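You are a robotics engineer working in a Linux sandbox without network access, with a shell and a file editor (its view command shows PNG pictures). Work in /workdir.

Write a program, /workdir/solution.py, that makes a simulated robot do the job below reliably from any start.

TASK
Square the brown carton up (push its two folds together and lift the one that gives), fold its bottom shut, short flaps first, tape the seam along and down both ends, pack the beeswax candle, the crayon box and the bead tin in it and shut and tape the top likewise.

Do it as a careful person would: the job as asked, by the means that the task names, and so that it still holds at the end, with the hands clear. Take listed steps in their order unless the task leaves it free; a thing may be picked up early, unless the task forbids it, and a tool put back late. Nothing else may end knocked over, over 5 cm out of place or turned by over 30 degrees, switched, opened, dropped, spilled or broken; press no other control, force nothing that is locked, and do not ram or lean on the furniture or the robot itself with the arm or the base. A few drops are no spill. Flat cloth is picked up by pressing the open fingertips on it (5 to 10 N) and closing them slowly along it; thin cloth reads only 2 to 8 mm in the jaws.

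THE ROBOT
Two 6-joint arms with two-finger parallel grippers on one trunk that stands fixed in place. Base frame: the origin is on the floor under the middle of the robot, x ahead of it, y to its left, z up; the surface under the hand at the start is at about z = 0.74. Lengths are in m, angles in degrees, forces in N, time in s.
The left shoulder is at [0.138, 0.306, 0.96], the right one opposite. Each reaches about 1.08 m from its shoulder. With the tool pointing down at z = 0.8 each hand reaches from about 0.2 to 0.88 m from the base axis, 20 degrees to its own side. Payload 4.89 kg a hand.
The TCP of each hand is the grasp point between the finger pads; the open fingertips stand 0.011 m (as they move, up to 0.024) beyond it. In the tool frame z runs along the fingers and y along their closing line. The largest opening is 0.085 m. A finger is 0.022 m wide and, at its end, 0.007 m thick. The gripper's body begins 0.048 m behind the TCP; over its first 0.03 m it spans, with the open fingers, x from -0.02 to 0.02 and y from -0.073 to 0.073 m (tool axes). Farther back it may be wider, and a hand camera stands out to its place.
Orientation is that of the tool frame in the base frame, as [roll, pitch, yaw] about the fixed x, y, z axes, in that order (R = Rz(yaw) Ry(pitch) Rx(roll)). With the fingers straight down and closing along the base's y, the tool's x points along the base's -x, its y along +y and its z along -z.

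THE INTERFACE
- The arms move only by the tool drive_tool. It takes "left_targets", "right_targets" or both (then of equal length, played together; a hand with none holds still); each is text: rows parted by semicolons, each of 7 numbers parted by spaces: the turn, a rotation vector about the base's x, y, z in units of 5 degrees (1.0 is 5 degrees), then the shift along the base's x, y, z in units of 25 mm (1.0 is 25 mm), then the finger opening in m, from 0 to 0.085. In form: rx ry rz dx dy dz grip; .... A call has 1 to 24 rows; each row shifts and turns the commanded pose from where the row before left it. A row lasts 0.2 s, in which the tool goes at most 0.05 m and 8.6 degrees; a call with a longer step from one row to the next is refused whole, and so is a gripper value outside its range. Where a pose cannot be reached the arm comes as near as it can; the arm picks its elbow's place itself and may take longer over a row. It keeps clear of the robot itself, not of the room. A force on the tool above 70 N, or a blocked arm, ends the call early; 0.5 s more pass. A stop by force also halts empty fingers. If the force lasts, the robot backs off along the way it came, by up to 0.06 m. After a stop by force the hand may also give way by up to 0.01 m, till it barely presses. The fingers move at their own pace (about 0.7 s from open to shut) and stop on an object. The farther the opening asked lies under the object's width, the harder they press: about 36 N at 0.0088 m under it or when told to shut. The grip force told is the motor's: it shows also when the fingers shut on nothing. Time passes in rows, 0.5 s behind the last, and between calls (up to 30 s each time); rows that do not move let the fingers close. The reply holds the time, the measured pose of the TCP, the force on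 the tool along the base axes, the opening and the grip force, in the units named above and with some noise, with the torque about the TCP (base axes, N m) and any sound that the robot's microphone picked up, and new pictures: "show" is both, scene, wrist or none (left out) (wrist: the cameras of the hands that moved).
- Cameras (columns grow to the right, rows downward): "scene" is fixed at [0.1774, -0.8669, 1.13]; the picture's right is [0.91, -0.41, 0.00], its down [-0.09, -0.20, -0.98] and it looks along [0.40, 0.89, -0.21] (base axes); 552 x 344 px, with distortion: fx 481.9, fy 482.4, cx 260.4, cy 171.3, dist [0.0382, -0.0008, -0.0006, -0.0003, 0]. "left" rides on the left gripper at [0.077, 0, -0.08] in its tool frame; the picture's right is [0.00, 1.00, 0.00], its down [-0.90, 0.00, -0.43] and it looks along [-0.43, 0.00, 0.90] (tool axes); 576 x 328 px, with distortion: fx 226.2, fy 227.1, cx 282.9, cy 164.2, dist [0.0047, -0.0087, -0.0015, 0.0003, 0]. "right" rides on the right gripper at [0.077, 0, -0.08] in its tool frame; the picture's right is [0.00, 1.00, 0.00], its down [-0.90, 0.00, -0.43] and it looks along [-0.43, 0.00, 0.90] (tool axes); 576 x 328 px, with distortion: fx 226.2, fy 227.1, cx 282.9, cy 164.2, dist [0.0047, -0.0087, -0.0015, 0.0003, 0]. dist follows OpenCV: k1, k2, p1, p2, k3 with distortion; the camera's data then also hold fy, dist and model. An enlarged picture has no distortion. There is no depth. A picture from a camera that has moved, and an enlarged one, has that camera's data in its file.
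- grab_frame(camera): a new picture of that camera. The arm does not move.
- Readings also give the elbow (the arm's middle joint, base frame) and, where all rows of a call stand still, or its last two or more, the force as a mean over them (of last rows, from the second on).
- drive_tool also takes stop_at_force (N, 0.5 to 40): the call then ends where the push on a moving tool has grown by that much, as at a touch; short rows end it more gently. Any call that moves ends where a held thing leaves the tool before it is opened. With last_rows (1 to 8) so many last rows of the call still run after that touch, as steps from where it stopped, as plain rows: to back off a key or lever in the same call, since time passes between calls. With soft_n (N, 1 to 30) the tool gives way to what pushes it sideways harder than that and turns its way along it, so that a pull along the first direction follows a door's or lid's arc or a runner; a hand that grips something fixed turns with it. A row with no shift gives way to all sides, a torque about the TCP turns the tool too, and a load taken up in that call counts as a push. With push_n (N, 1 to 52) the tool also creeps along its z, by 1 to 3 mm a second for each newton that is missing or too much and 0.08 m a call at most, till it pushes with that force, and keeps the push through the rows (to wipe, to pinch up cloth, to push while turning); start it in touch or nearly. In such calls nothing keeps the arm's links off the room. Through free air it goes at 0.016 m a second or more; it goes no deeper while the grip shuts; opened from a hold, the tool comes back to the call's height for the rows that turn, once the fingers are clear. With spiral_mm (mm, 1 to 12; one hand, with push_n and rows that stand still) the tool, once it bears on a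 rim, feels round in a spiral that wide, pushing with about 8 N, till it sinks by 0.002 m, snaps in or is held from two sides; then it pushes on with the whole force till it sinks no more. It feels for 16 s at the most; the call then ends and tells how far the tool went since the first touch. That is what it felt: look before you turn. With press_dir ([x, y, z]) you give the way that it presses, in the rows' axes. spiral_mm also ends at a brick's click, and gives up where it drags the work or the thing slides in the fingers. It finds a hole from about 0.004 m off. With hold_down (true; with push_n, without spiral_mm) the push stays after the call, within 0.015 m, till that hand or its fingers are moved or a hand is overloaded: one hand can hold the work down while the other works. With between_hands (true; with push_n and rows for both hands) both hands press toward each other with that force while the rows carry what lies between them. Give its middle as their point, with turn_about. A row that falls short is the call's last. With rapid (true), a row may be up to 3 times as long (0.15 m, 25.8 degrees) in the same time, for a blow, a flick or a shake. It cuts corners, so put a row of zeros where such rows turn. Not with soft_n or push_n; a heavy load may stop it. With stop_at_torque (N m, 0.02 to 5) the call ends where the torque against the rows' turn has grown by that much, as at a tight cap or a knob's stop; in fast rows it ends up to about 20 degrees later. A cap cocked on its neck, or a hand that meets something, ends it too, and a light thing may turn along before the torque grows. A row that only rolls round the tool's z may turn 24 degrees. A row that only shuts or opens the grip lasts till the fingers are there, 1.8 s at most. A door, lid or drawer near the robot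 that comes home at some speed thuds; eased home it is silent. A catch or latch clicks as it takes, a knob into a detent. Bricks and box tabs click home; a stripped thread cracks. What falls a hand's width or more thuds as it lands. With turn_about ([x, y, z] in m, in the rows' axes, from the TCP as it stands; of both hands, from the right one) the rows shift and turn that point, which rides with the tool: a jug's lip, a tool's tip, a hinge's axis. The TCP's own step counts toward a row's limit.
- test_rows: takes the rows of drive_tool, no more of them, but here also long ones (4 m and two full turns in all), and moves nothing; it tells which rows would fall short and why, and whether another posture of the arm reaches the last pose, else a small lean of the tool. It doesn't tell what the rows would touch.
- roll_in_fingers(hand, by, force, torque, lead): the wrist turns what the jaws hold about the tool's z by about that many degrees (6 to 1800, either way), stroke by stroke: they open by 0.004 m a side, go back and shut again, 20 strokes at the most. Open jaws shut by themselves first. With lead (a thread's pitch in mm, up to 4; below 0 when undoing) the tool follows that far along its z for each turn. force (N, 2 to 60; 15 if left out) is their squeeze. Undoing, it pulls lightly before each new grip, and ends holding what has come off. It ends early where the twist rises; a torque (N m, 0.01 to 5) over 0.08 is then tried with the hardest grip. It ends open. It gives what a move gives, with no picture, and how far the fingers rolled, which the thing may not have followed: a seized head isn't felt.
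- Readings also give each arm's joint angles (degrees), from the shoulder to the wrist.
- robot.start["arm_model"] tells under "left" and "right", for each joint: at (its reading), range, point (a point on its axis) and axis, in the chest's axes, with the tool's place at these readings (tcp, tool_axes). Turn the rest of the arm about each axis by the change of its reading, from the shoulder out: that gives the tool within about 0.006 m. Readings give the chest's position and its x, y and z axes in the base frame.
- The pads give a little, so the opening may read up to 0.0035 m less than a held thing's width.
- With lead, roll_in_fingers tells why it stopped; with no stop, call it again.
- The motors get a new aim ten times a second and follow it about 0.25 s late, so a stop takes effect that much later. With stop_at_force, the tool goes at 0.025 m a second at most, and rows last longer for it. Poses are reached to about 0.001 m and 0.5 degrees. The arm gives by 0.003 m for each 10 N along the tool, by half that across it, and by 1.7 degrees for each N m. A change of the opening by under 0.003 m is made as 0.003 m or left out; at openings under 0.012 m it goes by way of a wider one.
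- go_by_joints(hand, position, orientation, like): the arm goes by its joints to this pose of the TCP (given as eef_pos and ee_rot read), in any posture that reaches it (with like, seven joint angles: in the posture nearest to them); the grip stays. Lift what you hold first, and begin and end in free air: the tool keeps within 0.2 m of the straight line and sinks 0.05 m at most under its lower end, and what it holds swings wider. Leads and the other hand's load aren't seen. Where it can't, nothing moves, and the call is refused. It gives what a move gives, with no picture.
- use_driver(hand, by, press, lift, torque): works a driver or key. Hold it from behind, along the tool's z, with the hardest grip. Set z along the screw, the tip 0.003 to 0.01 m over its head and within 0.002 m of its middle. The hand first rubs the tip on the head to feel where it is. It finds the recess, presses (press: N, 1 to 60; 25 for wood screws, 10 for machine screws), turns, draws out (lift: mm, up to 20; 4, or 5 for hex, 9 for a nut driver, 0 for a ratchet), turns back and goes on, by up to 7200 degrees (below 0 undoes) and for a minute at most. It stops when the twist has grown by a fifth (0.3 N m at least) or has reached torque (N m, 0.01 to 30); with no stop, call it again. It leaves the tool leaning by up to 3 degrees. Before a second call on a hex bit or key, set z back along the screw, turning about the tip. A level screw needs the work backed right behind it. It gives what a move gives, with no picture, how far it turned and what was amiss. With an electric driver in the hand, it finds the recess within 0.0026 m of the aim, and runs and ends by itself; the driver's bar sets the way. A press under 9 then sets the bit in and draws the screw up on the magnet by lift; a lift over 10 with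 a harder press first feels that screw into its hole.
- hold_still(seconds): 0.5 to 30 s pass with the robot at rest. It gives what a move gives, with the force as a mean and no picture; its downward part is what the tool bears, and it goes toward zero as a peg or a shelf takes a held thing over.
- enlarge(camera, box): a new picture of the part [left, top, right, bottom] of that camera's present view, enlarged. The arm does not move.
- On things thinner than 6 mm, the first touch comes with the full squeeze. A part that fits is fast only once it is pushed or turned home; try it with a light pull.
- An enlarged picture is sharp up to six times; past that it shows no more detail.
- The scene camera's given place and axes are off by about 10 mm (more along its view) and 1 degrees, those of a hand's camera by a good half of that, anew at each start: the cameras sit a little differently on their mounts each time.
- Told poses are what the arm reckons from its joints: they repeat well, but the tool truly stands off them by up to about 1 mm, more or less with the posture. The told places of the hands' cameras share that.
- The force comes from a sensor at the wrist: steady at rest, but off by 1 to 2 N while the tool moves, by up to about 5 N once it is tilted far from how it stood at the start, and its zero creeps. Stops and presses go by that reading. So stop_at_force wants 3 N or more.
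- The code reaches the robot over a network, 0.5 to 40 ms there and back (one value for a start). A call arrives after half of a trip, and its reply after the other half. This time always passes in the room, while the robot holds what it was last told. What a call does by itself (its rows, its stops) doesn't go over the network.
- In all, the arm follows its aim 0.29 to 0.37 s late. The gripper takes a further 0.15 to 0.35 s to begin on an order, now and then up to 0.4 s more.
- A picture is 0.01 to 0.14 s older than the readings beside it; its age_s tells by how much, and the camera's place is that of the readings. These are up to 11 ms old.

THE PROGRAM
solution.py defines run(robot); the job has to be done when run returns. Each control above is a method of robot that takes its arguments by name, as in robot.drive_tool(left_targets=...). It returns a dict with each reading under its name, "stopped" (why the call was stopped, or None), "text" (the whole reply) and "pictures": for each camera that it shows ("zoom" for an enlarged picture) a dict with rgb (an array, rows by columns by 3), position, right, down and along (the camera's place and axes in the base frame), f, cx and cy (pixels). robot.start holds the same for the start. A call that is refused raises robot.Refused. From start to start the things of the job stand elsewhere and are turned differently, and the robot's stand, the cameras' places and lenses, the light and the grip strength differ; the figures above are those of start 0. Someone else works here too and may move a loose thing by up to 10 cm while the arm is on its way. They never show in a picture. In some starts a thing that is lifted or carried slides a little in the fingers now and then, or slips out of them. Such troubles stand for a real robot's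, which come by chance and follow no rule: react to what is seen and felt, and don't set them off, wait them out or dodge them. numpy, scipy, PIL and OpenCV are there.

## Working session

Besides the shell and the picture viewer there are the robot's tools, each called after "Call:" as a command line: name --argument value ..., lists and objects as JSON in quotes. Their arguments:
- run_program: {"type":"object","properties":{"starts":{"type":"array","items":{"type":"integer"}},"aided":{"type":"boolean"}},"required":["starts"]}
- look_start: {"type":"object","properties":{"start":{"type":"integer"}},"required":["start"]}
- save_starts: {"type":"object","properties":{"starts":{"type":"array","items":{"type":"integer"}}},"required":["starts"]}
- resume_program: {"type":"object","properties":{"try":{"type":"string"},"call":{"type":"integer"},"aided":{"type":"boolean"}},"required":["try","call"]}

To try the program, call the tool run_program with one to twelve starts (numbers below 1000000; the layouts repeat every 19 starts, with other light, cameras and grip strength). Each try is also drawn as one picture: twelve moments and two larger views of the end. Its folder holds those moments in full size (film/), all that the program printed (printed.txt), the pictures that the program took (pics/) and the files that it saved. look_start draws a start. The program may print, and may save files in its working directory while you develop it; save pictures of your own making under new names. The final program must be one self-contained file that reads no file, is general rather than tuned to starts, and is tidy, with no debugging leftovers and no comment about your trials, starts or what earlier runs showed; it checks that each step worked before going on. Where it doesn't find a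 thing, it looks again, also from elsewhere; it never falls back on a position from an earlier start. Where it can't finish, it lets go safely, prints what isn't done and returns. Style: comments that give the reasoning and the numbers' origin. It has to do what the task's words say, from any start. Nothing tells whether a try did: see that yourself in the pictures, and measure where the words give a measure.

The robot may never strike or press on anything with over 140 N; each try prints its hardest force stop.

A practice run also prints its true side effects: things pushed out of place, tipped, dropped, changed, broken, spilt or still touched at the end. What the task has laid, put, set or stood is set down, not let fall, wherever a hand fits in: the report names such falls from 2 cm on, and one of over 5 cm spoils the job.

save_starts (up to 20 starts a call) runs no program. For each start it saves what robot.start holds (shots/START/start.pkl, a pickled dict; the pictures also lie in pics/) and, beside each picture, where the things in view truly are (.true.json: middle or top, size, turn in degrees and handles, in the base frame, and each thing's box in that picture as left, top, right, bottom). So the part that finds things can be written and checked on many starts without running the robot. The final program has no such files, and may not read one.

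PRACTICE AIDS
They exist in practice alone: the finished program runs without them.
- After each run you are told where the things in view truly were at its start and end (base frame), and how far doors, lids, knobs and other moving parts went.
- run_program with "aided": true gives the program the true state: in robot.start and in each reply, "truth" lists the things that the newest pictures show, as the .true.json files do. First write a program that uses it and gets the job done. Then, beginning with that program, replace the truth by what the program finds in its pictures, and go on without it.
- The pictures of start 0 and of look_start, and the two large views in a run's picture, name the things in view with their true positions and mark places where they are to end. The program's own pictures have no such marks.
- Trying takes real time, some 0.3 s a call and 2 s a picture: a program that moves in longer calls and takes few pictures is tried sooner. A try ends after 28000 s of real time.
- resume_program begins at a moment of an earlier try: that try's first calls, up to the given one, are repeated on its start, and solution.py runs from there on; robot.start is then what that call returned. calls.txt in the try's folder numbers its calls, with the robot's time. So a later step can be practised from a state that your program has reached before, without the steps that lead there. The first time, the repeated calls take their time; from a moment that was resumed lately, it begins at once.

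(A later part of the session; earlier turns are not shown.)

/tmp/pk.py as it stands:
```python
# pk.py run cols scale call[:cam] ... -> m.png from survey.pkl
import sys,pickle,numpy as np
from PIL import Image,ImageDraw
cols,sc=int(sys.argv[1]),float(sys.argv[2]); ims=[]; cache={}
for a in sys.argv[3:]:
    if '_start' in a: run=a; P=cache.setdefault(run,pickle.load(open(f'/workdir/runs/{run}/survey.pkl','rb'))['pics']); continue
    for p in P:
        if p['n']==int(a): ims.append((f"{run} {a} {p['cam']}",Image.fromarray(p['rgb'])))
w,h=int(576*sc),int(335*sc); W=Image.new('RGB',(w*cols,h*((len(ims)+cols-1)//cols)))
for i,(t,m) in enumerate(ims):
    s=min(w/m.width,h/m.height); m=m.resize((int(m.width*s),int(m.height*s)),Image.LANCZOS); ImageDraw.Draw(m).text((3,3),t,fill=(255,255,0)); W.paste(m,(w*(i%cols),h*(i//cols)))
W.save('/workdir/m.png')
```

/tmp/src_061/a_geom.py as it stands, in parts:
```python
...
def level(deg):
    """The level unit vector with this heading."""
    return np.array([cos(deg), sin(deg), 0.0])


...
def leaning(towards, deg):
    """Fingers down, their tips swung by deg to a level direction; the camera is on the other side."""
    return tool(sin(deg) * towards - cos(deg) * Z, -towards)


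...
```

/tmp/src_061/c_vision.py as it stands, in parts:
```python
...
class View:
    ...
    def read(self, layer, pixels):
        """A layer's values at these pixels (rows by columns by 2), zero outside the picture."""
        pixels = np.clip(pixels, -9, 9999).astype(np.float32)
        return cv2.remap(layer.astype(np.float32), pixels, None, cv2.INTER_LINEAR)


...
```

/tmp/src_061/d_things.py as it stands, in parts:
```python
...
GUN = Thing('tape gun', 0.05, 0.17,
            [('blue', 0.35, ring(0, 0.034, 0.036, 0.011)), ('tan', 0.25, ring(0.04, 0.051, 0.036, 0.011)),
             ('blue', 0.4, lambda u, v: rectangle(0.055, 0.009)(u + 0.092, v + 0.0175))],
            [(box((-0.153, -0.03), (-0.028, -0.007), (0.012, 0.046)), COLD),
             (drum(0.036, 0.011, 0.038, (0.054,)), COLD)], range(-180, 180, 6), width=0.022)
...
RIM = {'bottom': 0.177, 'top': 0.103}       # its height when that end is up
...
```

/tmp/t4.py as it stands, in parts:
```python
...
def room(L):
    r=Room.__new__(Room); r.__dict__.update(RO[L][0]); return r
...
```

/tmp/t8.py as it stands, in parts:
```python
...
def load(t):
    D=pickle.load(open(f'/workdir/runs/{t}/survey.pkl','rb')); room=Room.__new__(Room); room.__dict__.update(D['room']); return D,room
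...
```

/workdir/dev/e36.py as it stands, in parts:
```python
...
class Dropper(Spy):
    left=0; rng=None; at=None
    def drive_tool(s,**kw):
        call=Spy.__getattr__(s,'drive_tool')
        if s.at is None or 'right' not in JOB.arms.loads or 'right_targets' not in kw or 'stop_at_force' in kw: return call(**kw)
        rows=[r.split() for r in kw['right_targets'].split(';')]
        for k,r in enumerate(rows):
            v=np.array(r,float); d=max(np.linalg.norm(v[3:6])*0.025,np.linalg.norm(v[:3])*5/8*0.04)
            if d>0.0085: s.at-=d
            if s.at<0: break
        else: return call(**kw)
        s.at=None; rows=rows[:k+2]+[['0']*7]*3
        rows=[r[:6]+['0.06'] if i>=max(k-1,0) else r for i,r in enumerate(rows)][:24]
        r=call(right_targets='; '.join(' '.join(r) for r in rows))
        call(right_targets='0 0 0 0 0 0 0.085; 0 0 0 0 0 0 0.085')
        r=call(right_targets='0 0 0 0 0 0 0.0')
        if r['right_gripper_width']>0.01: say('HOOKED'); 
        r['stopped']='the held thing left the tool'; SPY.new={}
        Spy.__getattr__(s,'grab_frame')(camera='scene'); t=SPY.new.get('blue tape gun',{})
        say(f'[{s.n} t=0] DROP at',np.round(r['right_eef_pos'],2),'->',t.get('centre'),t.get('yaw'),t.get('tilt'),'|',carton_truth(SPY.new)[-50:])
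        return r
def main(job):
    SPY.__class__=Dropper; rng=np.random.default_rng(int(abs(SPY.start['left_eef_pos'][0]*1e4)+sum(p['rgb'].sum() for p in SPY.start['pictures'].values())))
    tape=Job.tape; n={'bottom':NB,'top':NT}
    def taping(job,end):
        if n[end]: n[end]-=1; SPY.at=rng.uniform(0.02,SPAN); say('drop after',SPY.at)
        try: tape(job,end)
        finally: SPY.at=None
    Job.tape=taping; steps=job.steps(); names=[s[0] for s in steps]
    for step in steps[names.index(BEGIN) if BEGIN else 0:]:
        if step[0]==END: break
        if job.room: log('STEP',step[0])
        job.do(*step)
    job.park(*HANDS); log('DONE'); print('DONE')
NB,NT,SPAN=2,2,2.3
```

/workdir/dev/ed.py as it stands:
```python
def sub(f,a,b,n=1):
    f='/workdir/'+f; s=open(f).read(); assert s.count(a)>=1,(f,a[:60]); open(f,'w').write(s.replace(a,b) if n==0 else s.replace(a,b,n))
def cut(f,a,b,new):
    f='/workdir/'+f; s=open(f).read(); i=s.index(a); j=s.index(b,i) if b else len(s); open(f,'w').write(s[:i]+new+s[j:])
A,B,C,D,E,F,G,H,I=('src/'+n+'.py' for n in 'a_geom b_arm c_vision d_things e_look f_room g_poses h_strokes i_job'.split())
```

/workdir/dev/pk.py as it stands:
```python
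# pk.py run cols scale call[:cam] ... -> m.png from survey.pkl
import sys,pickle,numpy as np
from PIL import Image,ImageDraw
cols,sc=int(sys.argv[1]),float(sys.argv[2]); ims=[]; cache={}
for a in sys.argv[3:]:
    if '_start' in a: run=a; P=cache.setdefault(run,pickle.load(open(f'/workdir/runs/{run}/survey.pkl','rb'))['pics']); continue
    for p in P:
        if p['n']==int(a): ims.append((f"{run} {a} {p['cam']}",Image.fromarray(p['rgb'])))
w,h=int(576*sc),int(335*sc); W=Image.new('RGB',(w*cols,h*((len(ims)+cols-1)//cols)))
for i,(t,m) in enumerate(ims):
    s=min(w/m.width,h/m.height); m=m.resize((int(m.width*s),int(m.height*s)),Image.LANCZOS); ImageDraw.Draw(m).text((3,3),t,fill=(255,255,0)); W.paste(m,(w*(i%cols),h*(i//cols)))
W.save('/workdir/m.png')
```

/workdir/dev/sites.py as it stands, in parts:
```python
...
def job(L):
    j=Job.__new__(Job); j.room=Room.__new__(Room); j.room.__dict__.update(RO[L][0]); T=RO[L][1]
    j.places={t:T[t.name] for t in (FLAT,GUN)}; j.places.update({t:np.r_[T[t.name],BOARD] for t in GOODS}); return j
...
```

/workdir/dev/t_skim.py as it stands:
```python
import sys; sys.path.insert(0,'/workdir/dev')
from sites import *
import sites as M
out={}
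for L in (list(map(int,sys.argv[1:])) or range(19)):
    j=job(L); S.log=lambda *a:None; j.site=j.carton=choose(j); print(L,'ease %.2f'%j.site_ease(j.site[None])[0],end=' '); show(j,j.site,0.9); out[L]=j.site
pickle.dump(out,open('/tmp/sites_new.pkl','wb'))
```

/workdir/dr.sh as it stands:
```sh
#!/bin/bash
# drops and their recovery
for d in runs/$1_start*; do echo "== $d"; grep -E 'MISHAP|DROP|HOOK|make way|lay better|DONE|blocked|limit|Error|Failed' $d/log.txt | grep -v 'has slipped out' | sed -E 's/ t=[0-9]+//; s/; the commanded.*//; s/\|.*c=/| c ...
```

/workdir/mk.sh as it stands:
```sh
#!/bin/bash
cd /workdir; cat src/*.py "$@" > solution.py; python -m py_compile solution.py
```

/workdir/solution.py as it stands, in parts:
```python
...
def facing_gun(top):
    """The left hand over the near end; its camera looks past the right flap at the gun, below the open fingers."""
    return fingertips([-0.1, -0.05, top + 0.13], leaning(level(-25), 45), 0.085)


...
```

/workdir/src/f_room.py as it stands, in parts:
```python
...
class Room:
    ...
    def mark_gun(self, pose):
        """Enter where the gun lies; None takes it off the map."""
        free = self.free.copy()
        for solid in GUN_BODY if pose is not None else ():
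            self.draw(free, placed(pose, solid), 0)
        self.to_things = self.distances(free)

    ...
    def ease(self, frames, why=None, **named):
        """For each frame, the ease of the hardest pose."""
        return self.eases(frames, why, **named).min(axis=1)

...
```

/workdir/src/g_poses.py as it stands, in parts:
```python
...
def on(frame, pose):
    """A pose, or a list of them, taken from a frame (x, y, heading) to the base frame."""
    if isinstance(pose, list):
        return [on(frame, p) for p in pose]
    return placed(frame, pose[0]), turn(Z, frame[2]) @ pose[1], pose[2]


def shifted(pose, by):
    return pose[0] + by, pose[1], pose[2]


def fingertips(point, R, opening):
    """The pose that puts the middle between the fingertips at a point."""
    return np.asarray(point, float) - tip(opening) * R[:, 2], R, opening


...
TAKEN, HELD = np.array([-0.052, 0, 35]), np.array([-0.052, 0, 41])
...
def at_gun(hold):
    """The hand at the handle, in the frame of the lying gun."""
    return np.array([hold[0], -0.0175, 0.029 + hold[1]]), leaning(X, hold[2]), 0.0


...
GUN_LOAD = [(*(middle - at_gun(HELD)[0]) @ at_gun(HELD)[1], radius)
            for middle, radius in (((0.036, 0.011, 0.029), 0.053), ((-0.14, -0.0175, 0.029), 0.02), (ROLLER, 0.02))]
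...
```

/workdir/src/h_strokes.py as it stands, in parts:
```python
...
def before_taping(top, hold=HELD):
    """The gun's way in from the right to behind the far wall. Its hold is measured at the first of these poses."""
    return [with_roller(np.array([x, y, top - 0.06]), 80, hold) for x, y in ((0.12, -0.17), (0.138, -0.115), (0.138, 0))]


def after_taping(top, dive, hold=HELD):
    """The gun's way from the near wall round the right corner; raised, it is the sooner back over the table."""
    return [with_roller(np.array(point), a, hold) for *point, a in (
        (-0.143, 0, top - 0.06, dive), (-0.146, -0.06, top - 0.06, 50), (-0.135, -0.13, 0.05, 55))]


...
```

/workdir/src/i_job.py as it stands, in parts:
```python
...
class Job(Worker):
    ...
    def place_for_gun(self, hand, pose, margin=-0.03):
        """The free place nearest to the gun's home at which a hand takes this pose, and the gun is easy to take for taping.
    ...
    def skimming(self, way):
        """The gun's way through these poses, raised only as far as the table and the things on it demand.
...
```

```bash
cd /workdir; sed -i 's/(-0.135, -0.13, 0.05, 55)/(-0.135, -0.14, 0.05, 55)/' src/g_poses.py src/h_strokes.py; ./mk.sh dev/hook.py; cat > dev/t_skim2.py <<'E'
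import sys; sys.path.insert(0,'/workdir/dev')
from sites import *
SI=pickle.load(open('/tmp/sites_new.pkl','rb'))
def lg(*a):
    if a[0]=='skim': print('   ',''.join('%x'%min(15,round(x*100)) for x in a[1]),'min ease %.1f'%a[2].min(),end='')
S.log=lg
for L in (list(map(int,sys.argv[1:])) or range(19)):
    j=job(L); j.site=j.carton=SI[L]; j.gun_home=j.places[GUN].copy(); j.room.mark_gun(None); j.state='bottom folded'
    rest=j.place_for_gun('right',at_gun(HELD)); print(L,np.round(rest-j.gun_home,2),end='')
    for end in RIM:
        j.state=end+' folded'; top=RIM[end]+.0045; lying=shifted(on(rest,at_gun(HELD)),0.035*Z)
        j.skimming([lying,on(j.carton,before_taping(top)[0])])
        j.skimming([on(j.carton,after_taping(top,25)[-1]),lying])
    print()
j=job(8); site=SI[8]; top=RIM['bottom']+.0045
for x,y,z,h,l in itertools.product((-0.1,),(-0.05,-0.02),(0.11,0.15),(-10,-25,-40),(45,60)):
    why={}; e=j.room.ease(site,why,left=[fingertips([x,y,top+z],leaning(level(h),l),0.085)],right=before_taping(top)[:1],load=GUN_LOAD)[0]
    print(x,y,z,h,l,'%.1f'%e,min(why,key=lambda k:why[k].min()),end='; ')
E
time python dev/t_skim2.py
```

```text
0 [0. 0. 0.]    00000000000000000 min ease 0.7    000000000000000 min ease 0.7    00000000000000000 min ease 0.6    000000000000000 min ease 0.7
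1 [0. 0. 0.]    00000000000000000 min ease 0.7    000000000000000 min ease 0.7    00000000000010000 min ease 0.7    000000000000000 min ease 0.7
2 [0. 0. 0.]    000000000000000000 min ease 0.7    0000000000000000 min ease 0.7    000000000000000000 min ease 0.6    0000000000000000 min ease 0.7
3 [0. 0. 0.]    0000000000000000 min ease 0.7    000000000000000 min ease 0.7    0000000000010000 min ease 0.7    000000000000000 min ease 0.7
4 [0. 0. 0.]    00000000000000000 min ease 0.6    000000000000000 min ease 0.6    00000000000000000 min ease 0.6    000000000000000 min ease 0.6
5 [0. 0. 0.]    000000000000000000 min ease 0.7    0000000000000000 min ease 0.7    000000000000000000 min ease 0.7    0000000000000000 min ease 0.7
6 [0. 0. 0.]    0000000000000000 min ease 0.7    000000000000000 min ease 0.7    0000000000111000 min ease 0.7    000000000000000 min ease 0.7
7 [0. 0. 0.]    00000000000000000 min ease 0.7    000000000000000 min ease 0.7    00000000000010000 min ease 0.7    000000000000000 min ease 0.7
8 [  0.03   0.   -20.  ]    00000000000000 min ease 0.7    00000000024550 min ease 0.6    00000111111000 min ease 0.7    00000000024550 min ease 0.6
9 [0. 0. 0.]    10000000000000000 min ease 0.6    000000000000001 min ease 0.6    10000000000000000 min ease 0.6    000000000000001 min ease 0.6
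10 [0. 0. 0.]    00000000000000000 min ease 0.7    000000000000000 min ease 0.7    00000000000000000 min ease 0.6    000000000000000 min ease 0.7
11 [0. 0. 0.]    00000000000000000 min ease 0.7    000000000000000 min ease 0.7    00000000000000000 min ease 0.6    000000000000000 min ease 0.7
12 [0. 0. 0.]    000000000000000000 min ease 0.7    0011100000000000 min ease 0.6    000000000000000000 min ease 0.7    0011100000000000 min ease 0.6
13 [0. 0. 0.]    000000000000000 min ease 0.6    00000000000000 min ease 0.6    000000011111000 min ease 0.6    00000000000000 min ease 0.6
14 [0. 0. 0.]    0000000000000000 min ease 0.7    000000000000000 min ease 0.7    0000000000010000 min ease 0.7    000000000000000 min ease 0.7
15 [0. 0. 0.]    0000000000000000 min ease 0.7    000000000000000 min ease 0.7    0000000000111000 min ease 0.7    000000000000000 min ease 0.7
16 [0. 0. 0.]    0000000000000000 min ease 0.6    000000000000000 min ease 0.6    0000000000111000 min ease 0.6    000000000000000 min ease 0.6
17 [0. 0. 0.]    00000000000000000 min ease 0.7    0000000000000000 min ease 0.7    00000000000000000 min ease 0.7    0000000000000000 min ease 0.7
18 [0. 0. 0.]    0000000000000000 min ease 0.7    000000000000000 min ease 0.7    0000000000111000 min ease 0.7    000000000000000 min ease 0.7
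-0.1 -0.05 0.11 -10 45 -1.6 arms; -0.1 -0.05 0.11 -10 60 -2.5 arms; -0.1 -0.05 0.11 -25 45 0.8 arms; -0.1 -0.05 0.11 -25 60 0.6 arms; -0.1 -0.05 0.11 -40 45 2.7 right reach; -0.1 -0.05 0.11 -40 60 2.7 right reach; -0.1 -0.05 0.15 -10 45 -3.2 arms; -0.1 -0.05 0.15 -10 60 -2.9 arms; -0.1 -0.05 0.15 -25 45 -0.4 arms; -0.1 -0.05 0.15 -25 60 0.4 arms; -0.1 -0.05 0.15 -40 45 2.5 arms; -0.1 -0.05 0.15 -40 60 2.7 right reach; -0.1 -0.02 0.11 -10 45 -0.2 arms; -0.1 -0.02 0.11 -10 60 -1.3 arms; -0.1 -0.02 0.11 -25 45 2.4 arms; -0.1 -0.02 0.11 -25 60 2.2 arms; -0.1 -0.02 0.11 -40 45 2.7 right reach; -0.1 -0.02 0.11 -40 60 2.7 right reach; -0.1 -0.02 0.15 -10 45 -1.6 arms; -0.1 -0.02 0.15 -10 60 -1.6 arms; -0.1 -0.02 0.15 -25 45 1.3 arms; -0.1 -0.02 0.15 -25 60 2.0 arms; -0.1 -0.02 0.15 -40 45 2.7 right reach; -0.1 -0.02 0.15 -40 60 2.7 right reach; 
real	0m21.785s
user	0m18.812s
sys	0m2.629s
```

```bash
cd /workdir; python - <<'E'
import sys; sys.path.insert(0,'dev')
from ed import *
sub(G,"fingertips([-0.1, -0.05, top + 0.13], leaning(level(-25), 45), 0.085)","fingertips([-0.1, -0.07, top + 0.125], leaning(level(-38), 45), 0.085)")
E
./mk.sh dev/hook.py; python dev/t_skim.py 8 13; echo "BEGIN='tape the bottom'; END='turn it on its end'" > dev/e38.py; cat res.sh; ./res.sh 055_start38 61 - dev/e38.py; tail -c 300 solution.py | cut -c1-200
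```

```text
8 ease 0.31 site [ 0.6621 -0.329   0.    ]
   tape bottom 0 0.4(arms#3) 0.2(arms#3) -4.2(arms#4)
   tape top 1 0.3(right reach#0) 0.3(right reach#0) -2.9(right itself#0)
   crease bottom 0.6(arms#0) 0.6(arms#0) -1.7(arms#0)
13 ease 1.27 site [ 0.7391 -0.1093 -4.    ]
#!/bin/bash
# res.sh try call [statefile|-] experiment.py : builds solution.py for a resume
cd /workdir
python - "$@" > dev/_state.py <<'PY'
import sys,pickle,zlib,base64,glob,os
t,n,f=sys.argv[1:4]
if f=='-':
    c=[(int(p.split('_')[-1][:-4]),p) for p in glob.glob(f'runs/{t}/state_*.pkz')]; c=[x for x in c if x[0]<=int(n)]
    f=max(c)[1] if c else f'runs/{t}/survey.pkl'
if f.endswith('pkz'): b=open(f,'rb').read()
else:
    d=pickle.load(open(f,'rb')); b=zlib.compress(pickle.dumps({k:d[k] for k in('job','room','cams')}))
print(f'FIRST={n}\nSTATE="{base64.b64encode(b).decode()}"'); print('state from',f,file=sys.stderr)
PY
./mk.sh dev/hook.py dev/_state.py "${@:4}"
5437Zf9z053bZZLJx9YfDsyrR8XUDfOPBpTibXNKiOLDOmwJiVhu80ctXvz42ks26apkzfaHT+PeVEmOeDnZmA1J+sf0ksQVqw4/kV9XZ5zOjve0aMqJFvtt/fxRM9onKb6SypDbUyXGIjBJ0tqj9ivyizAPuie5oiR9W7r3seSPtfu8yzYXI+7avg1DTz6S3E7zrNpz
BEGIN='tape the bottom'; END='turn it on its end'state from runs/055_start38/state_61.pkz
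```

Call:
resume_program --try "055_start38" --call 61 --aided true

```text
start 38: the program ran to its end; ended at 278 s after 88 calls; force stops 0; side effects: none; picture: runs/062_start38/film.png
truly, at the start (base frame, m): beeswax candle middle [0.693, 0.388, 0.765], turned -3.0 degrees; brown carton inside top [0.636, 0.169, 0.818], turned -95.0 degrees; crayon box middle [0.697, 0.475, 0.763], turned -3.0 degrees; bead tin middle [0.701, 0.563, 0.763], turned -3.0 degrees; brown carton back bottom flap middle [0.58, 0.024, 0.751], turned to 0.0 degrees (shut 90.0, open 0.0); brown carton right bottom flap middle [0.581, -0.012, 0.744], turned to -0.0 degrees (shut 90.0, open 0.0); brown carton back wall middle [0.668, 0.016, 0.751], turned to 178.0 degrees (shut 90.0, open 0.0); brown carton right wall middle [0.666, -0.019, 0.744], turned to 2.0 degrees (shut 90.0, open 0.0); brown carton right top flap middle [0.75, -0.026, 0.744], turned to -0.0 degrees (shut 90.0, open 0.0); brown carton back top flap middle [0.757, 0.009, 0.751], turned to 0.0 degrees (shut 90.0, open 0.0); blue tape gun middle [0.707, -0.202, 0.769], turned -1.0 degrees; brown carton front bottom flap middle [0.592, 0.173, 0.742], turned to 0.0 degrees (shut 90.0, open 0.0); red project board middle [0.697, 0.475, 0.744], turned -3.0 degrees; brown carton left bottom flap middle [0.599, 0.208, 0.748], turned to 0.0 degrees (shut 90.0, open 0.0); brown carton left wall middle [0.684, 0.201, 0.748], turned to 2.0 degrees (shut 90.0, open 0.0); brown carton front top flap middle [0.769, 0.158, 0.742], turned to 0.0 degrees (shut 90.0, open 0.0)
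truly, at the end (base frame, m): brown carton middle [0.636, 0.175, 0.866], turned -177.0 degrees; beeswax candle middle [0.693, 0.388, 0.765], turned -3.0 degrees; brown carton inside top [0.641, 0.098, 0.911], turned -177.0 degrees; crayon box middle [0.697, 0.475, 0.763], turned -3.0 degrees; bead tin middle [0.701, 0.563, 0.763], turned -3.0 degrees; red project board middle [0.697, 0.475, 0.744], turned -3.0 degrees
truly, parts that move: brown carton back bottom flap turns from 90 (shut) to 0 (open) degrees: 0 at the start, 0 to 90 on the way, 89.8 at the end; brown carton right bottom flap turns from 90 (shut) to 0 (open) degrees: -0 at the start, -0 to 89.8 on the way, 89.8 at the end; brown carton back wall turns from 90 (shut) to 0 (open) degrees: 178 at the start, 92.3 to 178 on the way, 92.6 at the end; brown carton right wall turns from 90 (shut) to 0 (open) degrees: 2 at the start, 2 to 87.7 on the way, 87.4 at the end; brown carton right top flap turns from 90 (shut) to 0 (open) degrees: -0 at the start, -0 to -0 on the way, 0 at the end; brown carton back top flap turns from 90 (shut) to 0 (open) degrees: 0 at the start, 0 to 1.1 on the way, 0.4 at the end; brown carton front bottom flap turns from 90 (shut) to 0 (open) degrees: 0 at the start, 0 to 90.1 on the way, 90.1 at the end; brown carton left bottom flap turns from 90 (shut) to 0 (open) degrees: 0 at the start, 0 to 89.8 on the way, 89.8 at the end
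DONE
```

```bash
cd /workdir; grep -vE 'bear|measure|recognise' runs/062_start38/log.txt | cut -c1-190 | head -50; n=$(grep -E '\] hold' runs/062_start38/log.txt | head -1 | sed -E 's/\[([0-9]+) .*/\1/'); echo $n; python dev/pk.py 1 1.5 062_start38 $n
```

```text
[61 t=112] STEP tape the bottom
[64 t=117] keep 1.3459 1.3198
[64 t=117] place for gun right [0.7058, -0.2025, -0.7972] [0.0, 0.0, 0.0] 1.8657 1.8657
[70 t=130] gripped tape gun 0.0221
[72 t=133] carton bottom folded [0.6371, 0.0974, 0.1981, 1.411, 46.1676, 44.1671, 86.9995, 87.0028] 0.83
      true: backB=43 backT=1 backW=92 frontB=49 frontT=2 leftB=89 leftT=0 leftW=88 rightB=88 rightT=0 rightW=88 c=[0.637, 0.176, 0.866] yaw=-179.0 tilt=90
[72 t=133] STEP gun
[73 t=134] skim [0.02, 0.0, 0.0, 0.0, 0.0, 0.0, 0.0, 0.0, 0.0, 0.0, 0.0, 0.0, 0.0, 0.0, 0.0, 0.0] [1.2, 2.3, 2.2, 2.6, 2.9, 3.2, 3.2, 3.3, 3.4, 3.6, 3.5, 3.3, 3.0, 2.8, 2.6, 2.4]
[76 t=141] unmoved bottom folded [0.0003, 0.0025, 1.0672] 0.6029
[76 t=141] hold [-0.0559, -0.0011, 36.6257] 0.7905
[80 t=148] variants 90 40 25 -90
   [82] beside true: backB=90 backT=1 backW=93 frontB=90 leftB=90 leftT=0 leftW=87 rightB=90 rightT=0 rightW=87 
       true hold [-0.0536 0.0021 35.9] [0.823, 0.103, 1.006] -81.0 89
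[82 t=151]  |l p=0.5460,0.0972,0.9371 e=-0.9,0.1,5.1 a=0.7 F=1.1,-1.2,13.3 w=71.5 |r p=0.8054,0.1012,1.0596 e=-0.2,0.1,1.2 a=0.3 F=-1.2,-2.3,-3.7 w=22.1
    86 heard: rip
    88 heard: rip
    90 heard: rip
    95 heard: rip, rip
    101 heard: rip, rip
    106 heard: rip, rip, rip, rip
[107 t=205] slid [-0.0562, -0.0011, 36.6257]
    112 heard: rip
    113 heard: rip
    116 heard: rip
   [121] near true: backB=90 backT=1 backW=93 frontB=90 leftB=90 leftT=0 leftW=87 rightB=90 rightT=0 rightW=87 
       true hold [-0.0545 0.0016 35.7] [0.41, 0.102, 0.969] -1.0 90
[121 t=226]  |l p=0.6990,0.1396,0.9428 e=2.0,-0.0,5.0 a=0.6 F=2.0,0.2,15.1 w=0.0 |r p=0.3533,0.1007,0.9781 e=-3.1,0.9,-2.0 a=2.1 F=-8.1,-3.3,-2.2 w=22.1
    122 heard: snap
[123 t=232] skim [0.0, 0.0, 0.0, 0.0, 0.0, 0.0, 0.0, 0.0, 0.0, 0.0, 0.0, 0.0, 0.0, 0.0, 0.01] [0.8, 1.4, 1.6, 1.6, 1.6, 1.8, 2.0, 2.2, 2.5, 2.7, 2.8, 2.8, 2.0, 1.8, 0.9]
    126 stopped in row 9 (right hand): the force on the tool changed by as much as was asked; the commanded 
[127 t=240] lowered True [-0.0011, 0.0015, 0.0016]
[133 t=248] carton bottom shut [0.6381, 0.0982, 2.9083, 1.6741, 89.8334, 89.9396, 90.0024, 90.0038] 0.8467
      true: backB=90 backT=0 backW=93 frontB=90 leftB=90 leftT=0 leftW=87 rightB=90 rightT=0 rightW=87 c=[0.636, 0.175, 0.866] yaw=-177.0 tilt=90
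[146 t=269] tape [1.24, 1.26, 1.25, 1.2, 1.15, 1.14, 1.25, 1.33, 1.37, 1.37, 1.35, 1.16, 1.14, 1.13, 1.22, 1.17, 1.16]
[146 t=269] STEP put the gun back after taping the bottom
[149 t=278] DONE
76
```

View /workdir/m.png

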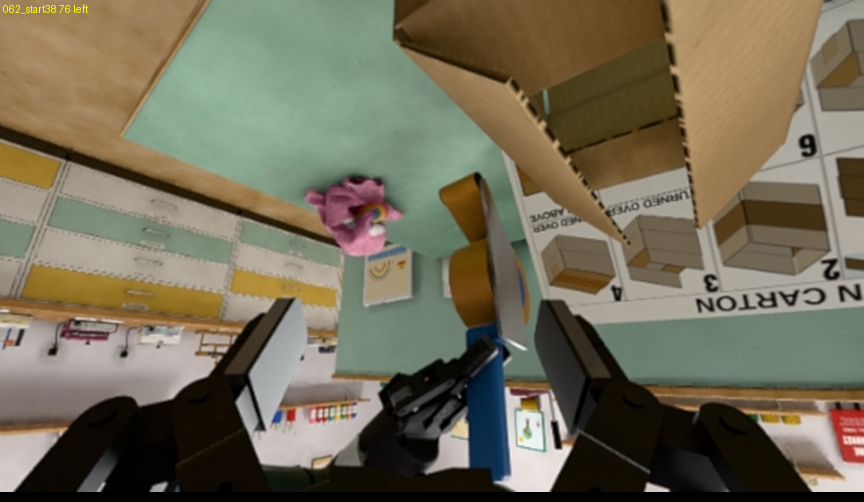

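```bash
cd /workdir; python - <<'E'
s=open('dev/e36.py').read()
s=s.replace("left=0; rng=None; at=None","left=0; rng=None; at=None; pause=False; bad=0")
s=s.replace("if s.at is None or 'right'","if s.at is None or s.pause or 'right'")
s=s.replace("        s.at=None; rows=","        s.at=None; s.bad=0; rows=")
s=s.replace("def main(job):",'''_probe=probe; _print=print; _back=Job.put_gun_back; _attempt=Job.attempt
def probe(tag,hand=None):
    SPY.pause=True
    if tag=='beside': _probe(tag,'left')
def print(*a):
    if 'DONE' in a[0]: _print(*a)
    else:
        SPY.bad+=1
        if SPY.bad>4 and ': ' in a[0] and 'Error' not in a[0]: raise RuntimeError('enough')
def back(job,*w): SPY.pause=False; _back(job,*w)
Job.put_gun_back=back
def main(job):''')
s=s.replace("if n[end]: n[end]-=1;","SPY.pause=False\n        if n[end]: n[end]-=1;")
s=s.replace("NB,NT,SPAN=2,2,2.3","NB,NT,SPAN=3,3,1.6")
open('dev/e36.py','w').write(s)
E
(cat dev/e36.py; echo "BEGIN='tape the bottom'; END='turn it on its end'") > dev/e37.py; ./res.sh 055_start38 61 - dev/e37.py; grep -h '\] hold' runs/055*/log.txt runs/061*/log.txt | sed -E 's/.*, ([0-9.]+)\] .*/\1/' | cut -c1-4 | sort -n | tr '\n' ' '
```

```text
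34.1 34.4 34.7 35.0 35.2 35.4 35.5 36.6 36.8 36.9 41.1 41.3 41.5 41.6 42.1 42.1 42.1 42.2 42.3 42.5 42.6 42.7 42.7 42.7 42.9 42.9 42.9 43.1 43.1 43.2 43.2 43.3 43.4 43.4 43.5 43.6 43.7 44.3 44.6 45.0 45.0 45.4 state from runs/055_start38/state_61.pkz
```

Call:
resume_program --try "055_start38" --call 61 --aided true

```text
start 38: the program crashed; ended at 112 s after 0 calls; force stops 0; side effects: none; picture: runs/063_start38/film.png
truly, at the start (base frame, m): beeswax candle middle [0.693, 0.388, 0.765], turned -3.0 degrees; brown carton inside top [0.636, 0.169, 0.818], turned -95.0 degrees; crayon box middle [0.697, 0.475, 0.763], turned -3.0 degrees; bead tin middle [0.701, 0.563, 0.763], turned -3.0 degrees; brown carton back bottom flap middle [0.58, 0.024, 0.751], turned to 0.0 degrees (shut 90.0, open 0.0); brown carton right bottom flap middle [0.581, -0.012, 0.744], turned to -0.0 degrees (shut 90.0, open 0.0); brown carton back wall middle [0.668, 0.016, 0.751], turned to 178.0 degrees (shut 90.0, open 0.0); brown carton right wall middle [0.666, -0.019, 0.744], turned to 2.0 degrees (shut 90.0, open 0.0); brown carton right top flap middle [0.75, -0.026, 0.744], turned to -0.0 degrees (shut 90.0, open 0.0); brown carton back top flap middle [0.757, 0.009, 0.751], turned to 0.0 degrees (shut 90.0, open 0.0); blue tape gun middle [0.707, -0.202, 0.769], turned -1.0 degrees; brown carton front bottom flap middle [0.592, 0.173, 0.742], turned to 0.0 degrees (shut 90.0, open 0.0); red project board middle [0.697, 0.475, 0.744], turned -3.0 degrees; brown carton left bottom flap middle [0.599, 0.208, 0.748], turned to 0.0 degrees (shut 90.0, open 0.0); brown carton left wall middle [0.684, 0.201, 0.748], turned to 2.0 degrees (shut 90.0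, open 0.0); brown carton front top flap middle [0.769, 0.158, 0.742], turned to 0.0 degrees (shut 90.0, open 0.0)
truly, at the end (base frame, m): brown carton middle [0.637, 0.176, 0.866], turned -179.0 degrees; beeswax candle middle [0.693, 0.388, 0.765], turned -3.0 degrees; crayon box middle [0.697, 0.475, 0.763], turned -3.0 degrees; bead tin middle [0.701, 0.563, 0.763], turned -3.0 degrees; brown carton back bottom flap middle [0.633, 0.048, 0.945], turned to 43.3 degrees (shut 90.0, open 0.0); brown carton front bottom flap middle [0.638, 0.147, 0.942], turned to 49.0 degrees (shut 90.0, open 0.0); brown carton right bottom flap middle [0.562, 0.097, 0.914], turned to 88.4 degrees (shut 90.0, open 0.0); brown carton left bottom flap middle [0.709, 0.101, 0.914], turned to 88.6 degrees (shut 90.0, open 0.0); brown carton back wall middle [0.633, 0.022, 0.866], turned to 92.3 degrees (shut 90.0, open 0.0); brown carton right wall middle [0.523, 0.098, 0.866], turned to 87.7 degrees (shut 90.0, open 0.0)
truly, parts that move: brown carton back bottom flap turns from 90 (shut) to 0 (open) degrees: 0 at the start, 0 to 43.3 on the way, 43.3 at the end; brown carton right bottom flap turns from 90 (shut) to 0 (open) degrees: -0 at the start, -0 to 88.4 on the way, 88.4 at the end; brown carton back wall turns from 90 (shut) to 0 (open) degrees: 178 at the start, 92.3 to 178 on the way, 92.3 at the end; brown carton right wall turns from 90 (shut) to 0 (open) degrees: 2 at the start, 2 to 87.7 on the way, 87.7 at the end; brown carton right top flap turns from 90 (shut) to 0 (open) degrees: -0 at the start, -0 to -0 on the way, -0 at the end; brown carton back top flap turns from 90 (shut) to 0 (open) degrees: 0 at the start, 0 to 0 on the way, 0 at the end; brown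 carton front bottom flap turns from 90 (shut) to 0 (open) degrees: 0 at the start, 0 to 49 on the way, 49 at the end; brown carton left bottom flap turns from 90 (shut) to 0 (open) degrees: 0 at the start, 0 to 88.6 on the way, 88.6 at the end
Traceback (most recent call last):
  File "solution.py", line 1953, in run
    try: main(JOB)
         ~~~~^^^^^
  File "solution.py", line 2017, in main
    if job.room: log('STEP',step[0])
                 ~~~^^^^^^^^^^^^^^^^
  File "solution.py", line 1925, in log
    say(f'[{SPY.n} t={SPY.t:.0f}]',*map(fmt,a))
    ~~~^^^^^^^^^^^^^^^^^^^^^^^^^^^^^^^^^^^^^^^^
  File "solution.py", line 1888, in say
    def say(*a): print(*a,file=LOG,flush=True)
                 ~~~~~^^^^^^^^^^^^^^^^^^^^^^^^
TypeError: print() got an unexpected keyword argument 'file'

During handling of the above exception, another exception occurred:

Traceback (most recent call last):
  File "solution.py", line 1954, in run
    except Exception: say('\n'.join(l for l in traceback.format_exc().split('\n') if 'File' in l or not l.startswith(' '))[-700:]); print(traceback.format_exc()[-200:])
                      ~~~^^^^^^^^^^^^^^^^^^^^^^^^^^^^^^^^^^^^^^^^^^^^^^^^^^^^^^^^^^^^^^^^^^^^^^^^^^^^^^^^^^^^^^^^^^^^^^^^^^^^^^^^^
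  File "solution.py", line 1888, in say
    def say(*a): print(*a,file=LOG,flush=True)
                 ~~~~~^^^^^^^^^^^^^^^^^^^^^^^^
TypeError: print() got an unexpected keyword argument 'file'
```

```bash
cd /workdir; python - <<'E'
s=open('dev/e36.py').read()
s=s.replace('''def print(*a):
    if 'DONE' in a[0]: _print(*a)''','''def print(*a,**k):
    if k or a[0]=='DONE': _print(*a,**k)''').replace("if SPY.bad>4 and ': ' in a[0] and 'Error' not in a[0]: raise","if SPY.bad==5: raise")
open('dev/e36.py','w').write(s)
E
(cat dev/e36.py; echo "BEGIN='tape the bottom'; END='turn it on its end'") > dev/e37.py; ./res.sh 055_start38 61 - dev/e37.py
```

```text
state from runs/055_start38/state_61.pkz
```

Call:
resume_program --try "055_start38" --call 61 --aided true

```text
start 38: the program ran to its end; ended at 602 s after 275 calls; force stops 0; side effects: none; picture: runs/064_start38/film.png
truly, at the start (base frame, m): beeswax candle middle [0.693, 0.388, 0.765], turned -3.0 degrees; brown carton inside top [0.636, 0.169, 0.818], turned -95.0 degrees; crayon box middle [0.697, 0.475, 0.763], turned -3.0 degrees; bead tin middle [0.701, 0.563, 0.763], turned -3.0 degrees; brown carton back bottom flap middle [0.58, 0.024, 0.751], turned to 0.0 degrees (shut 90.0, open 0.0); brown carton right bottom flap middle [0.581, -0.012, 0.744], turned to -0.0 degrees (shut 90.0, open 0.0); brown carton back wall middle [0.668, 0.016, 0.751], turned to 178.0 degrees (shut 90.0, open 0.0); brown carton right wall middle [0.666, -0.019, 0.744], turned to 2.0 degrees (shut 90.0, open 0.0); brown carton right top flap middle [0.75, -0.026, 0.744], turned to -0.0 degrees (shut 90.0, open 0.0); brown carton back top flap middle [0.757, 0.009, 0.751], turned to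 0.0 degrees (shut 90.0, open 0.0); blue tape gun middle [0.707, -0.202, 0.769], turned -1.0 degrees; brown carton front bottom flap middle [0.592, 0.173, 0.742], turned to 0.0 degrees (shut 90.0, open 0.0); red project board middle [0.697, 0.475, 0.744], turned -3.0 degrees; brown carton left bottom flap middle [0.599, 0.208, 0.748], turned to 0.0 degrees (shut 90.0, open 0.0); brown carton left wall middle [0.684, 0.201, 0.748], turned to 2.0 degrees (shut 90.0, open 0.0); brown carton front top flap middle [0.769, 0.158, 0.742], turned to 0.0 degrees (shut 90.0, open 0.0)
truly, at the end (base frame, m): brown carton middle [0.64, 0.174, 0.866], turned -178.0 degrees; beeswax candle middle [0.693, 0.388, 0.765], turned -3.0 degrees; brown carton inside top [0.643, 0.097, 0.911], turned -178.0 degrees; crayon box middle [0.697, 0.475, 0.763], turned -3.0 degrees; bead tin middle [0.701, 0.563, 0.763], turned -3.0 degrees; red project board middle [0.697, 0.475, 0.744], turned -3.0 degrees
truly, parts that move: brown carton back bottom flap turns from 90 (shut) to 0 (open) degrees: 0 at the start, 0 to 90 on the way, 89.8 at the end; brown carton right bottom flap turns from 90 (shut) to 0 (open) degrees: -0 at the start, -0 to 89.8 on the way, 89.7 at the end; brown carton back wall turns from 90 (shut) to 0 (open) degrees: 178 at the start, 92.3 to 178 on the way, 92.6 at the end; brown carton right wall turns from 90 (shut) to 0 (open) degrees: 2 at the start, 2 to 87.7 on the way, 87.4 at the end; brown carton right top flap turns from 90 (shut) to 0 (open) degrees: -0 at the start, -0 to -0 on the way, -0 at the end; brown carton back top flap turns from 90 (shut) to 0 (open) degrees: 0 at the start, 0 to 1 on the way, 0.5 at the end; brown carton front bottom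 flap turns from 90 (shut) to 0 (open) degrees: 0 at the start, 0 to 90.1 on the way, 90.1 at the end; brown carton left bottom flap turns from 90 (shut) to 0 (open) degrees: 0 at the start, 0 to 89.7 on the way, 89.7 at the end
DONE
```

```bash
cd /workdir; ./dr.sh 064; grep -E 'drop after|hold' runs/064_start38/log.txt | cut -c1-100
```

```text
== runs/064_start38
[77] DROP at [ .69 -.17  .89] -> [.71 -.18 .76] -17.0 0 | c=[.63 .17 .86] yaw=-179.0
[108] DROP at [.77 .03 1.06] -> [.78 .06 .78] -88.0 90 | =90 leftT=0 leftW=87 rightB=90 rightT=0 rightW=87 ;[120] lay better 1 -1.0l;[120] make way [.61 -.10 .09] 2.35 .13;[139] lay better 2 1.2l;[157] lay better 2 3.9r;[174] lay better 0 .7r
[204] DROP at [ .66 -.26  1.03] -> [.67 -.29 .77] 16.0 2 | c=[.61 -.01 .86] yaw=-178.0;[336] DONE;
drop after 0.1582752309216526
drop after 0.6279100465457422
[100 t=178] hold [-0.0553, -0.0034, 43.4713] 0.7697
drop after 1.2118153140678467
[262 t=463] hold [-0.0582, -0.0024, 36.35] 0.7771
       true hold [-0.0560 0.0006 34.9] [0.823, 0.1, 1.005] -168.0 90
```

```bash
cd /workdir; ./mk.sh dev/hook.py dev/e36.py; tail -1 solution.py
```

```text
NB,NT,SPAN=3,3,1.6
```

Call:
run_program --starts '[76,77,78,79,80,82,103,85,88,108,92,94]' --aided true

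```text
start 76: the program ran to its end; ended at 568 s after 320 calls; force stops 0; side effects: gift beads is still touched; picture: runs/065_start76/film.png
truly, at the start (base frame, m): brown carton middle [0.681, 0.166, 0.742], turned -95.0 degrees; beeswax candle middle [0.693, 0.388, 0.765], turned -3.0 degrees; brown carton inside top [0.636, 0.169, 0.818], turned -95.0 degrees; crayon box middle [0.697, 0.475, 0.763], turned -3.0 degrees; bead tin middle [0.701, 0.563, 0.763], turned -3.0 degrees; brown carton back bottom flap middle [0.58, 0.024, 0.751], turned to 0.0 degrees (shut 90.0, open 0.0); brown carton right bottom flap middle [0.581, -0.012, 0.744], turned to -0.0 degrees (shut 90.0, open 0.0); brown carton back wall middle [0.668, 0.016, 0.751], turned to 178.0 degrees (shut 90.0, open 0.0); brown carton back top flap middle [0.757, 0.009, 0.751], turned to 0.0 degrees (shut 90.0, open 0.0); brown carton front bottom flap middle [0.592, 0.173, 0.742], turned to 0.0 degrees (shut 90.0, open 0.0); blue tape gun middle [0.707, -0.202, 0.769], turned -1.0 degrees; brown carton left bottom flap middle [0.599, 0.208, 0.748], turned to 0.0 degrees (shut 90.0, open 0.0); brown carton left wall middle [0.684, 0.201, 0.748], turned to 2.0 degrees (shut 90.0, open 0.0); brown carton front top flap middle [0.769, 0.158, 0.742], turned to 0.0 degrees (shut 90.0, open 0.0); red project board middle [0.697, 0.475, 0.744], turned -3.0 degrees; brown carton left top flap middle [0.768, 0.194, 0.748], turned to 0.0 degrees (shut 90.0, open 0.0)
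truly, at the end (base frame, m): brown carton middle [0.636, 0.179, 0.792], turned -1.0 degrees; beeswax candle middle [0.719, 0.103, 0.765], turned 97.0 degrees; brown carton inside top [0.635, 0.102, 0.748], turned -1.0 degrees; crayon box middle [0.577, 0.105, 0.762], turned 179.0 degrees; bead tin middle [0.657, 0.102, 0.962], turned 74.0 degrees; brown carton back top flap middle [0.64, 0.025, 0.882], turned to 0.6 degrees (shut 90.0, open 0.0); brown carton front top flap middle [0.636, 0.178, 0.881], turned to 1.2 degrees (shut 90.0, open 0.0); brown carton right top flap middle [0.75, 0.1, 0.878], turned to 0.0 degrees (shut 90.0, open 0.0); brown carton left top flap middle [0.526, 0.103, 0.878], turned to 0.2 degrees (shut 90.0, open 0.0); brown carton back wall middle [0.64, 0.025, 0.793], turned to 92.5 degrees (shut 90.0, open 0.0); brown carton right wall middle [0.75, 0.1, 0.793], turned to 87.5 degrees (shut 90.0, open 0.0); brown carton left wall middle [0.526, 0.103, 0.793], turned to 87.5 degrees (shut 90.0, open 0.0); brown carton right bottom flap middle [0.712, 0.099, 0.746], turned to 89.9 degrees (shut 90.0, open 0.0); brown carton back bottom flap middle [0.641, 0.063, 0.742], turned to 89.9 degrees (shut 90.0, open 0.0); brown carton front bottom flap middle [0.635, 0.14, 0.742], turned to 90.2 degrees (shut 90.0, open 0.0); brown carton left bottom flap middle [0.564, 0.104, 0.746], turned to 89.9 degrees (shut 90.0, open 0.0)
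truly, parts that move: brown carton back bottom flap turns from 90 (shut) to 0 (open) degrees: 0 at the start, -1 to 90.3 on the way, 89.9 at the end; brown carton right bottom flap turns from 90 (shut) to 0 (open) degrees: -0 at the start, -0 to 100.9 on the way, 89.9 at the end; brown carton back wall turns from 90 (shut) to 0 (open) degrees: 178 at the start, 45 to 178 on the way, 92.5 at the end; brown carton back top flap turns from 90 (shut) to 0 (open) degrees: 0 at the start, 0 to 6.2 on the way, 0.6 at the end; brown carton front bottom flap turns from 90 (shut) to 0 (open) degrees: 0 at the start, 0 to 90.3 on the way, 90.2 at the end; brown carton left bottom flap turns from 90 (shut) to 0 (open) degrees: 0 at the start, 0 to 96.5 on the way, 89.9 at the end; brown carton left wall turns from 90 (shut) to 0 (open) degrees: 2 at the start, 2 to 135.1 on the way, 87.5 at the end; brown carton front top flap turns from 90 (shut) to 0 (open) degrees: 0 at the start, -1.8 to 2.7 on the way, 1.2 at the end

start 77: the program ran to its end; ended at 858 s after 459 calls; force stops 0; side effects: none; picture: runs/065_start77/film.png
truly, at the start (base frame, m): brown carton middle [0.643, 0.218, 0.742], turned -104.0 degrees; beeswax candle middle [0.634, 0.462, 0.765], turned -80.0 degrees; brown carton inside top [0.6, 0.228, 0.818], turned -104.0 degrees; crayon box middle [0.721, 0.477, 0.763], turned -80.0 degrees; bead tin middle [0.808, 0.491, 0.763], turned -80.0 degrees; brown carton back wall middle [0.608, 0.072, 0.751], turned to 178.0 degrees (shut 90.0, open 0.0); brown carton right bottom flap middle [0.517, 0.058, 0.744], turned to -0.0 degrees (shut 90.0, open 0.0); brown carton back bottom flap middle [0.522, 0.093, 0.751], turned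 to 0.0 degrees (shut 90.0, open 0.0); brown carton back top flap middle [0.694, 0.051, 0.751], turned to 0.0 degrees (shut 90.0, open 0.0); blue tape gun middle [0.645, -0.188, 0.769], turned -8.0 degrees; red project board middle [0.721, 0.477, 0.744], turned -80.0 degrees; brown carton front bottom flap middle [0.557, 0.239, 0.742], turned to 0.1 degrees (shut 90.0, open 0.0); brown carton front top flap middle [0.729, 0.197, 0.742], turned to 0.1 degrees (shut 90.0, open 0.0); brown carton left bottom flap middle [0.569, 0.272, 0.748], turned to 0.0 degrees (shut 90.0, open 0.0); brown carton left wall middle [0.651, 0.252, 0.748], turned to 2.0 degrees (shut 90.0, open 0.0); brown carton left top flap middle [0.734, 0.232, 0.748], turned to 0.0 degrees (shut 90.0, open 0.0)
truly, at the end (base frame, m): brown carton middle [0.602, 0.207, 0.792], turned 0.0 degrees; pink t-shirt middle [0.811, -0.407, 0.772], its own corners (two of the hem, then the upper outer ends) [[0.709, -0.434, 0.742], [0.798, -0.449, 0.741], [0.884, -0.479, 0.743], [0.773, -0.314, 0.741]], the middle of its top edge [0.907, -0.373, 0.749], 23% lying open; red project board middle [0.721, 0.476, 0.744], turned -80.0 degrees
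truly, parts that move: brown carton back wall turns from 90 (shut) to 0 (open) degrees: 178 at the start, 45 to 178 on the way, 91.4 at the end; brown carton right bottom flap turns from 90 (shut) to 0 (open) degrees: -0 at the start, -0 to 99.1 on the way, 89.7 at the end; brown carton back bottom flap turns from 90 (shut) to 0 (open) degrees: 0 at the start, -0.2 to 90 on the way, 90 at the end; brown carton back top flap turns from 90 (shut) to 0 (open) degrees: 0 at the start, 0 to 90 on the way, 89.8 at the end; brown carton front bottom flap turns from 90 (shut) to 0 (open) degrees: 0.1 at the start, 0.1 to 90.2 on the way, 90 at the end; brown carton front top flap turns from 90 (shut) to 0 (open) degrees: 0.1 at the start, -0.4 to 90.2 on the way, 90.2 at the end; brown carton left bottom flap turns from 90 (shut) to 0 (open) degrees: 0 at the start, 0 to 95.7 on the way, 89.7 at the end; brown carton left wall turns from 90 (shut) to 0 (open) degrees: 2 at the start, 2 to 135.1 on the way, 88.6 at the end
DONE

start 78: the program ran to its end; ended at 409 s after 234 calls; force stops 0; side effects: parcel gun on the floor; picture: runs/065_start78/film.png
truly, at the start (base frame, m): brown carton middle [0.644, 0.095, 0.742], turned -68.0 degrees; beeswax candle middle [0.725, 0.379, 0.765], turned 108.0 degrees; brown carton inside top [0.603, 0.078, 0.818], turned -68.0 degrees; crayon box middle [0.641, 0.352, 0.763], turned 108.0 degrees; bead tin middle [0.557, 0.324, 0.763], turned 108.0 degrees; brown carton front bottom flap middle [0.562, 0.061, 0.742], turned to 0.0 degrees (shut 90.0, open 0.0); brown carton back bottom flap middle [0.619, -0.078, 0.751], turned to 0.0 degrees (shut 90.0, open 0.0); brown carton left bottom flap middle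 [0.552, 0.095, 0.748], turned to 0.0 degrees (shut 90.0, open 0.0); brown carton right bottom flap middle [0.636, -0.109, 0.744], turned to -0.0 degrees (shut 90.0, open 0.0); brown carton back wall middle [0.701, -0.044, 0.751], turned to 178.0 degrees (shut 90.0, open 0.0); brown carton left wall middle [0.631, 0.127, 0.748], turned to 2.0 degrees (shut 90.0, open 0.0); brown carton left top flap middle [0.71, 0.16, 0.748], turned to 0.0 degrees (shut 90.0, open 0.0); brown carton front top flap middle [0.727, 0.129, 0.742], turned to 0.0 degrees (shut 90.0, open 0.0); brown carton back top flap middle [0.784, -0.01, 0.751], turned to 0.0 degrees (shut 90.0, open 0.0); red project board middle [0.641, 0.352, 0.744], turned 108.0 degrees; brown carton right top flap middle [0.793, -0.044, 0.744], turned to -0.0 degrees (shut 90.0, open 0.0)
truly, at the end (base frame, m): brown carton middle [0.656, 0.142, 0.866], turned 174.0 degrees; beeswax candle middle [0.725, 0.379, 0.765], turned 108.0 degrees; brown carton inside top [0.648, 0.065, 0.911], turned 174.0 degrees; crayon box middle [0.641, 0.352, 0.763], turned 108.0 degrees; bead tin middle [0.557, 0.324, 0.763], turned 108.0 degrees; red project board middle [0.641, 0.352, 0.744], turned 108.0 degrees
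truly, parts that move: brown carton front bottom flap turns from 90 (shut) to 0 (open) degrees: 0 at the start, 0 to 90.3 on the way, 90.3 at the end; brown carton back bottom flap turns from 90 (shut) to 0 (open) degrees: 0 at the start, 0 to 90.2 on the way, 89.9 at the end; brown carton left bottom flap turns from 90 (shut) to 0 (open) degrees: 0 at the start, 0 to 96.2 on the way, 90 at the end; brown carton right bottom flap turns from 90 (shut) to 0 (open) degrees: -0 at the start, -0 to 100.6 on the way, 90 at the end; brown carton back wall turns from 90 (shut) to 0 (open) degrees: 178 at the start, 45 to 178 on the way, 92.6 at the end; brown carton left wall turns from 90 (shut) to 0 (open) degrees: 2 at the start, 2 to 135.1 on the way, 87.4 at the end; brown carton left top flap turns from 90 (shut) to 0 (open) degrees: 0 at the start, 0 to 0 on the way, 0 at the end; brown carton front top flap turns from 90 (shut) to 0 (open) degrees: 0 at the start, -1 to 2.5 on the way, 2 at the end

start 79: the program ran to its end; ended at 415 s after 225 calls; force stops 0; side effects: parcel gun on the floor; picture: runs/065_start79/film.png
truly, at the start (base frame, m): brown carton middle [0.686, 0.165, 0.742], turned -118.0 degrees; beeswax candle middle [0.698, 0.406, 0.765], turned -91.0 degrees; brown carton inside top [0.647, 0.186, 0.818], turned -118.0 degrees; crayon box middle [0.786, 0.404, 0.763], turned -91.0 degrees; bead tin middle [0.873, 0.402, 0.763], turned -91.0 degrees; brown carton back wall middle [0.615, 0.033, 0.751], turned to 178.0 degrees (shut 90.0, open 0.0); brown carton back bottom flap middle [0.537, 0.075, 0.751], turned to 0.0 degrees (shut 90.0, open 0.0); brown carton right bottom flap middle [0.524, 0.042, 0.744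], turned to -0.0 degrees (shut 90.0, open 0.0); brown carton left bottom flap middle [0.628, 0.236, 0.748], turned to 0.0 degrees (shut 90.0, open 0.0); brown carton back top flap middle [0.694, -0.009, 0.751], turned to 0.0 degrees (shut 90.0, open 0.0); brown carton front bottom flap middle [0.608, 0.207, 0.742], turned to 0.0 degrees (shut 90.0, open 0.0); blue tape gun middle [0.642, -0.238, 0.769], turned -13.0 degrees; brown carton left wall middle [0.703, 0.196, 0.748], turned to 2.0 degrees (shut 90.0, open 0.0); red project board middle [0.786, 0.404, 0.744], turned -91.0 degrees; brown carton front top flap middle [0.764, 0.123, 0.742], turned to 0.0 degrees (shut 90.0, open 0.0); brown carton left top flap middle [0.778, 0.156, 0.748], turned to 0.0 degrees (shut 90.0, open 0.0)
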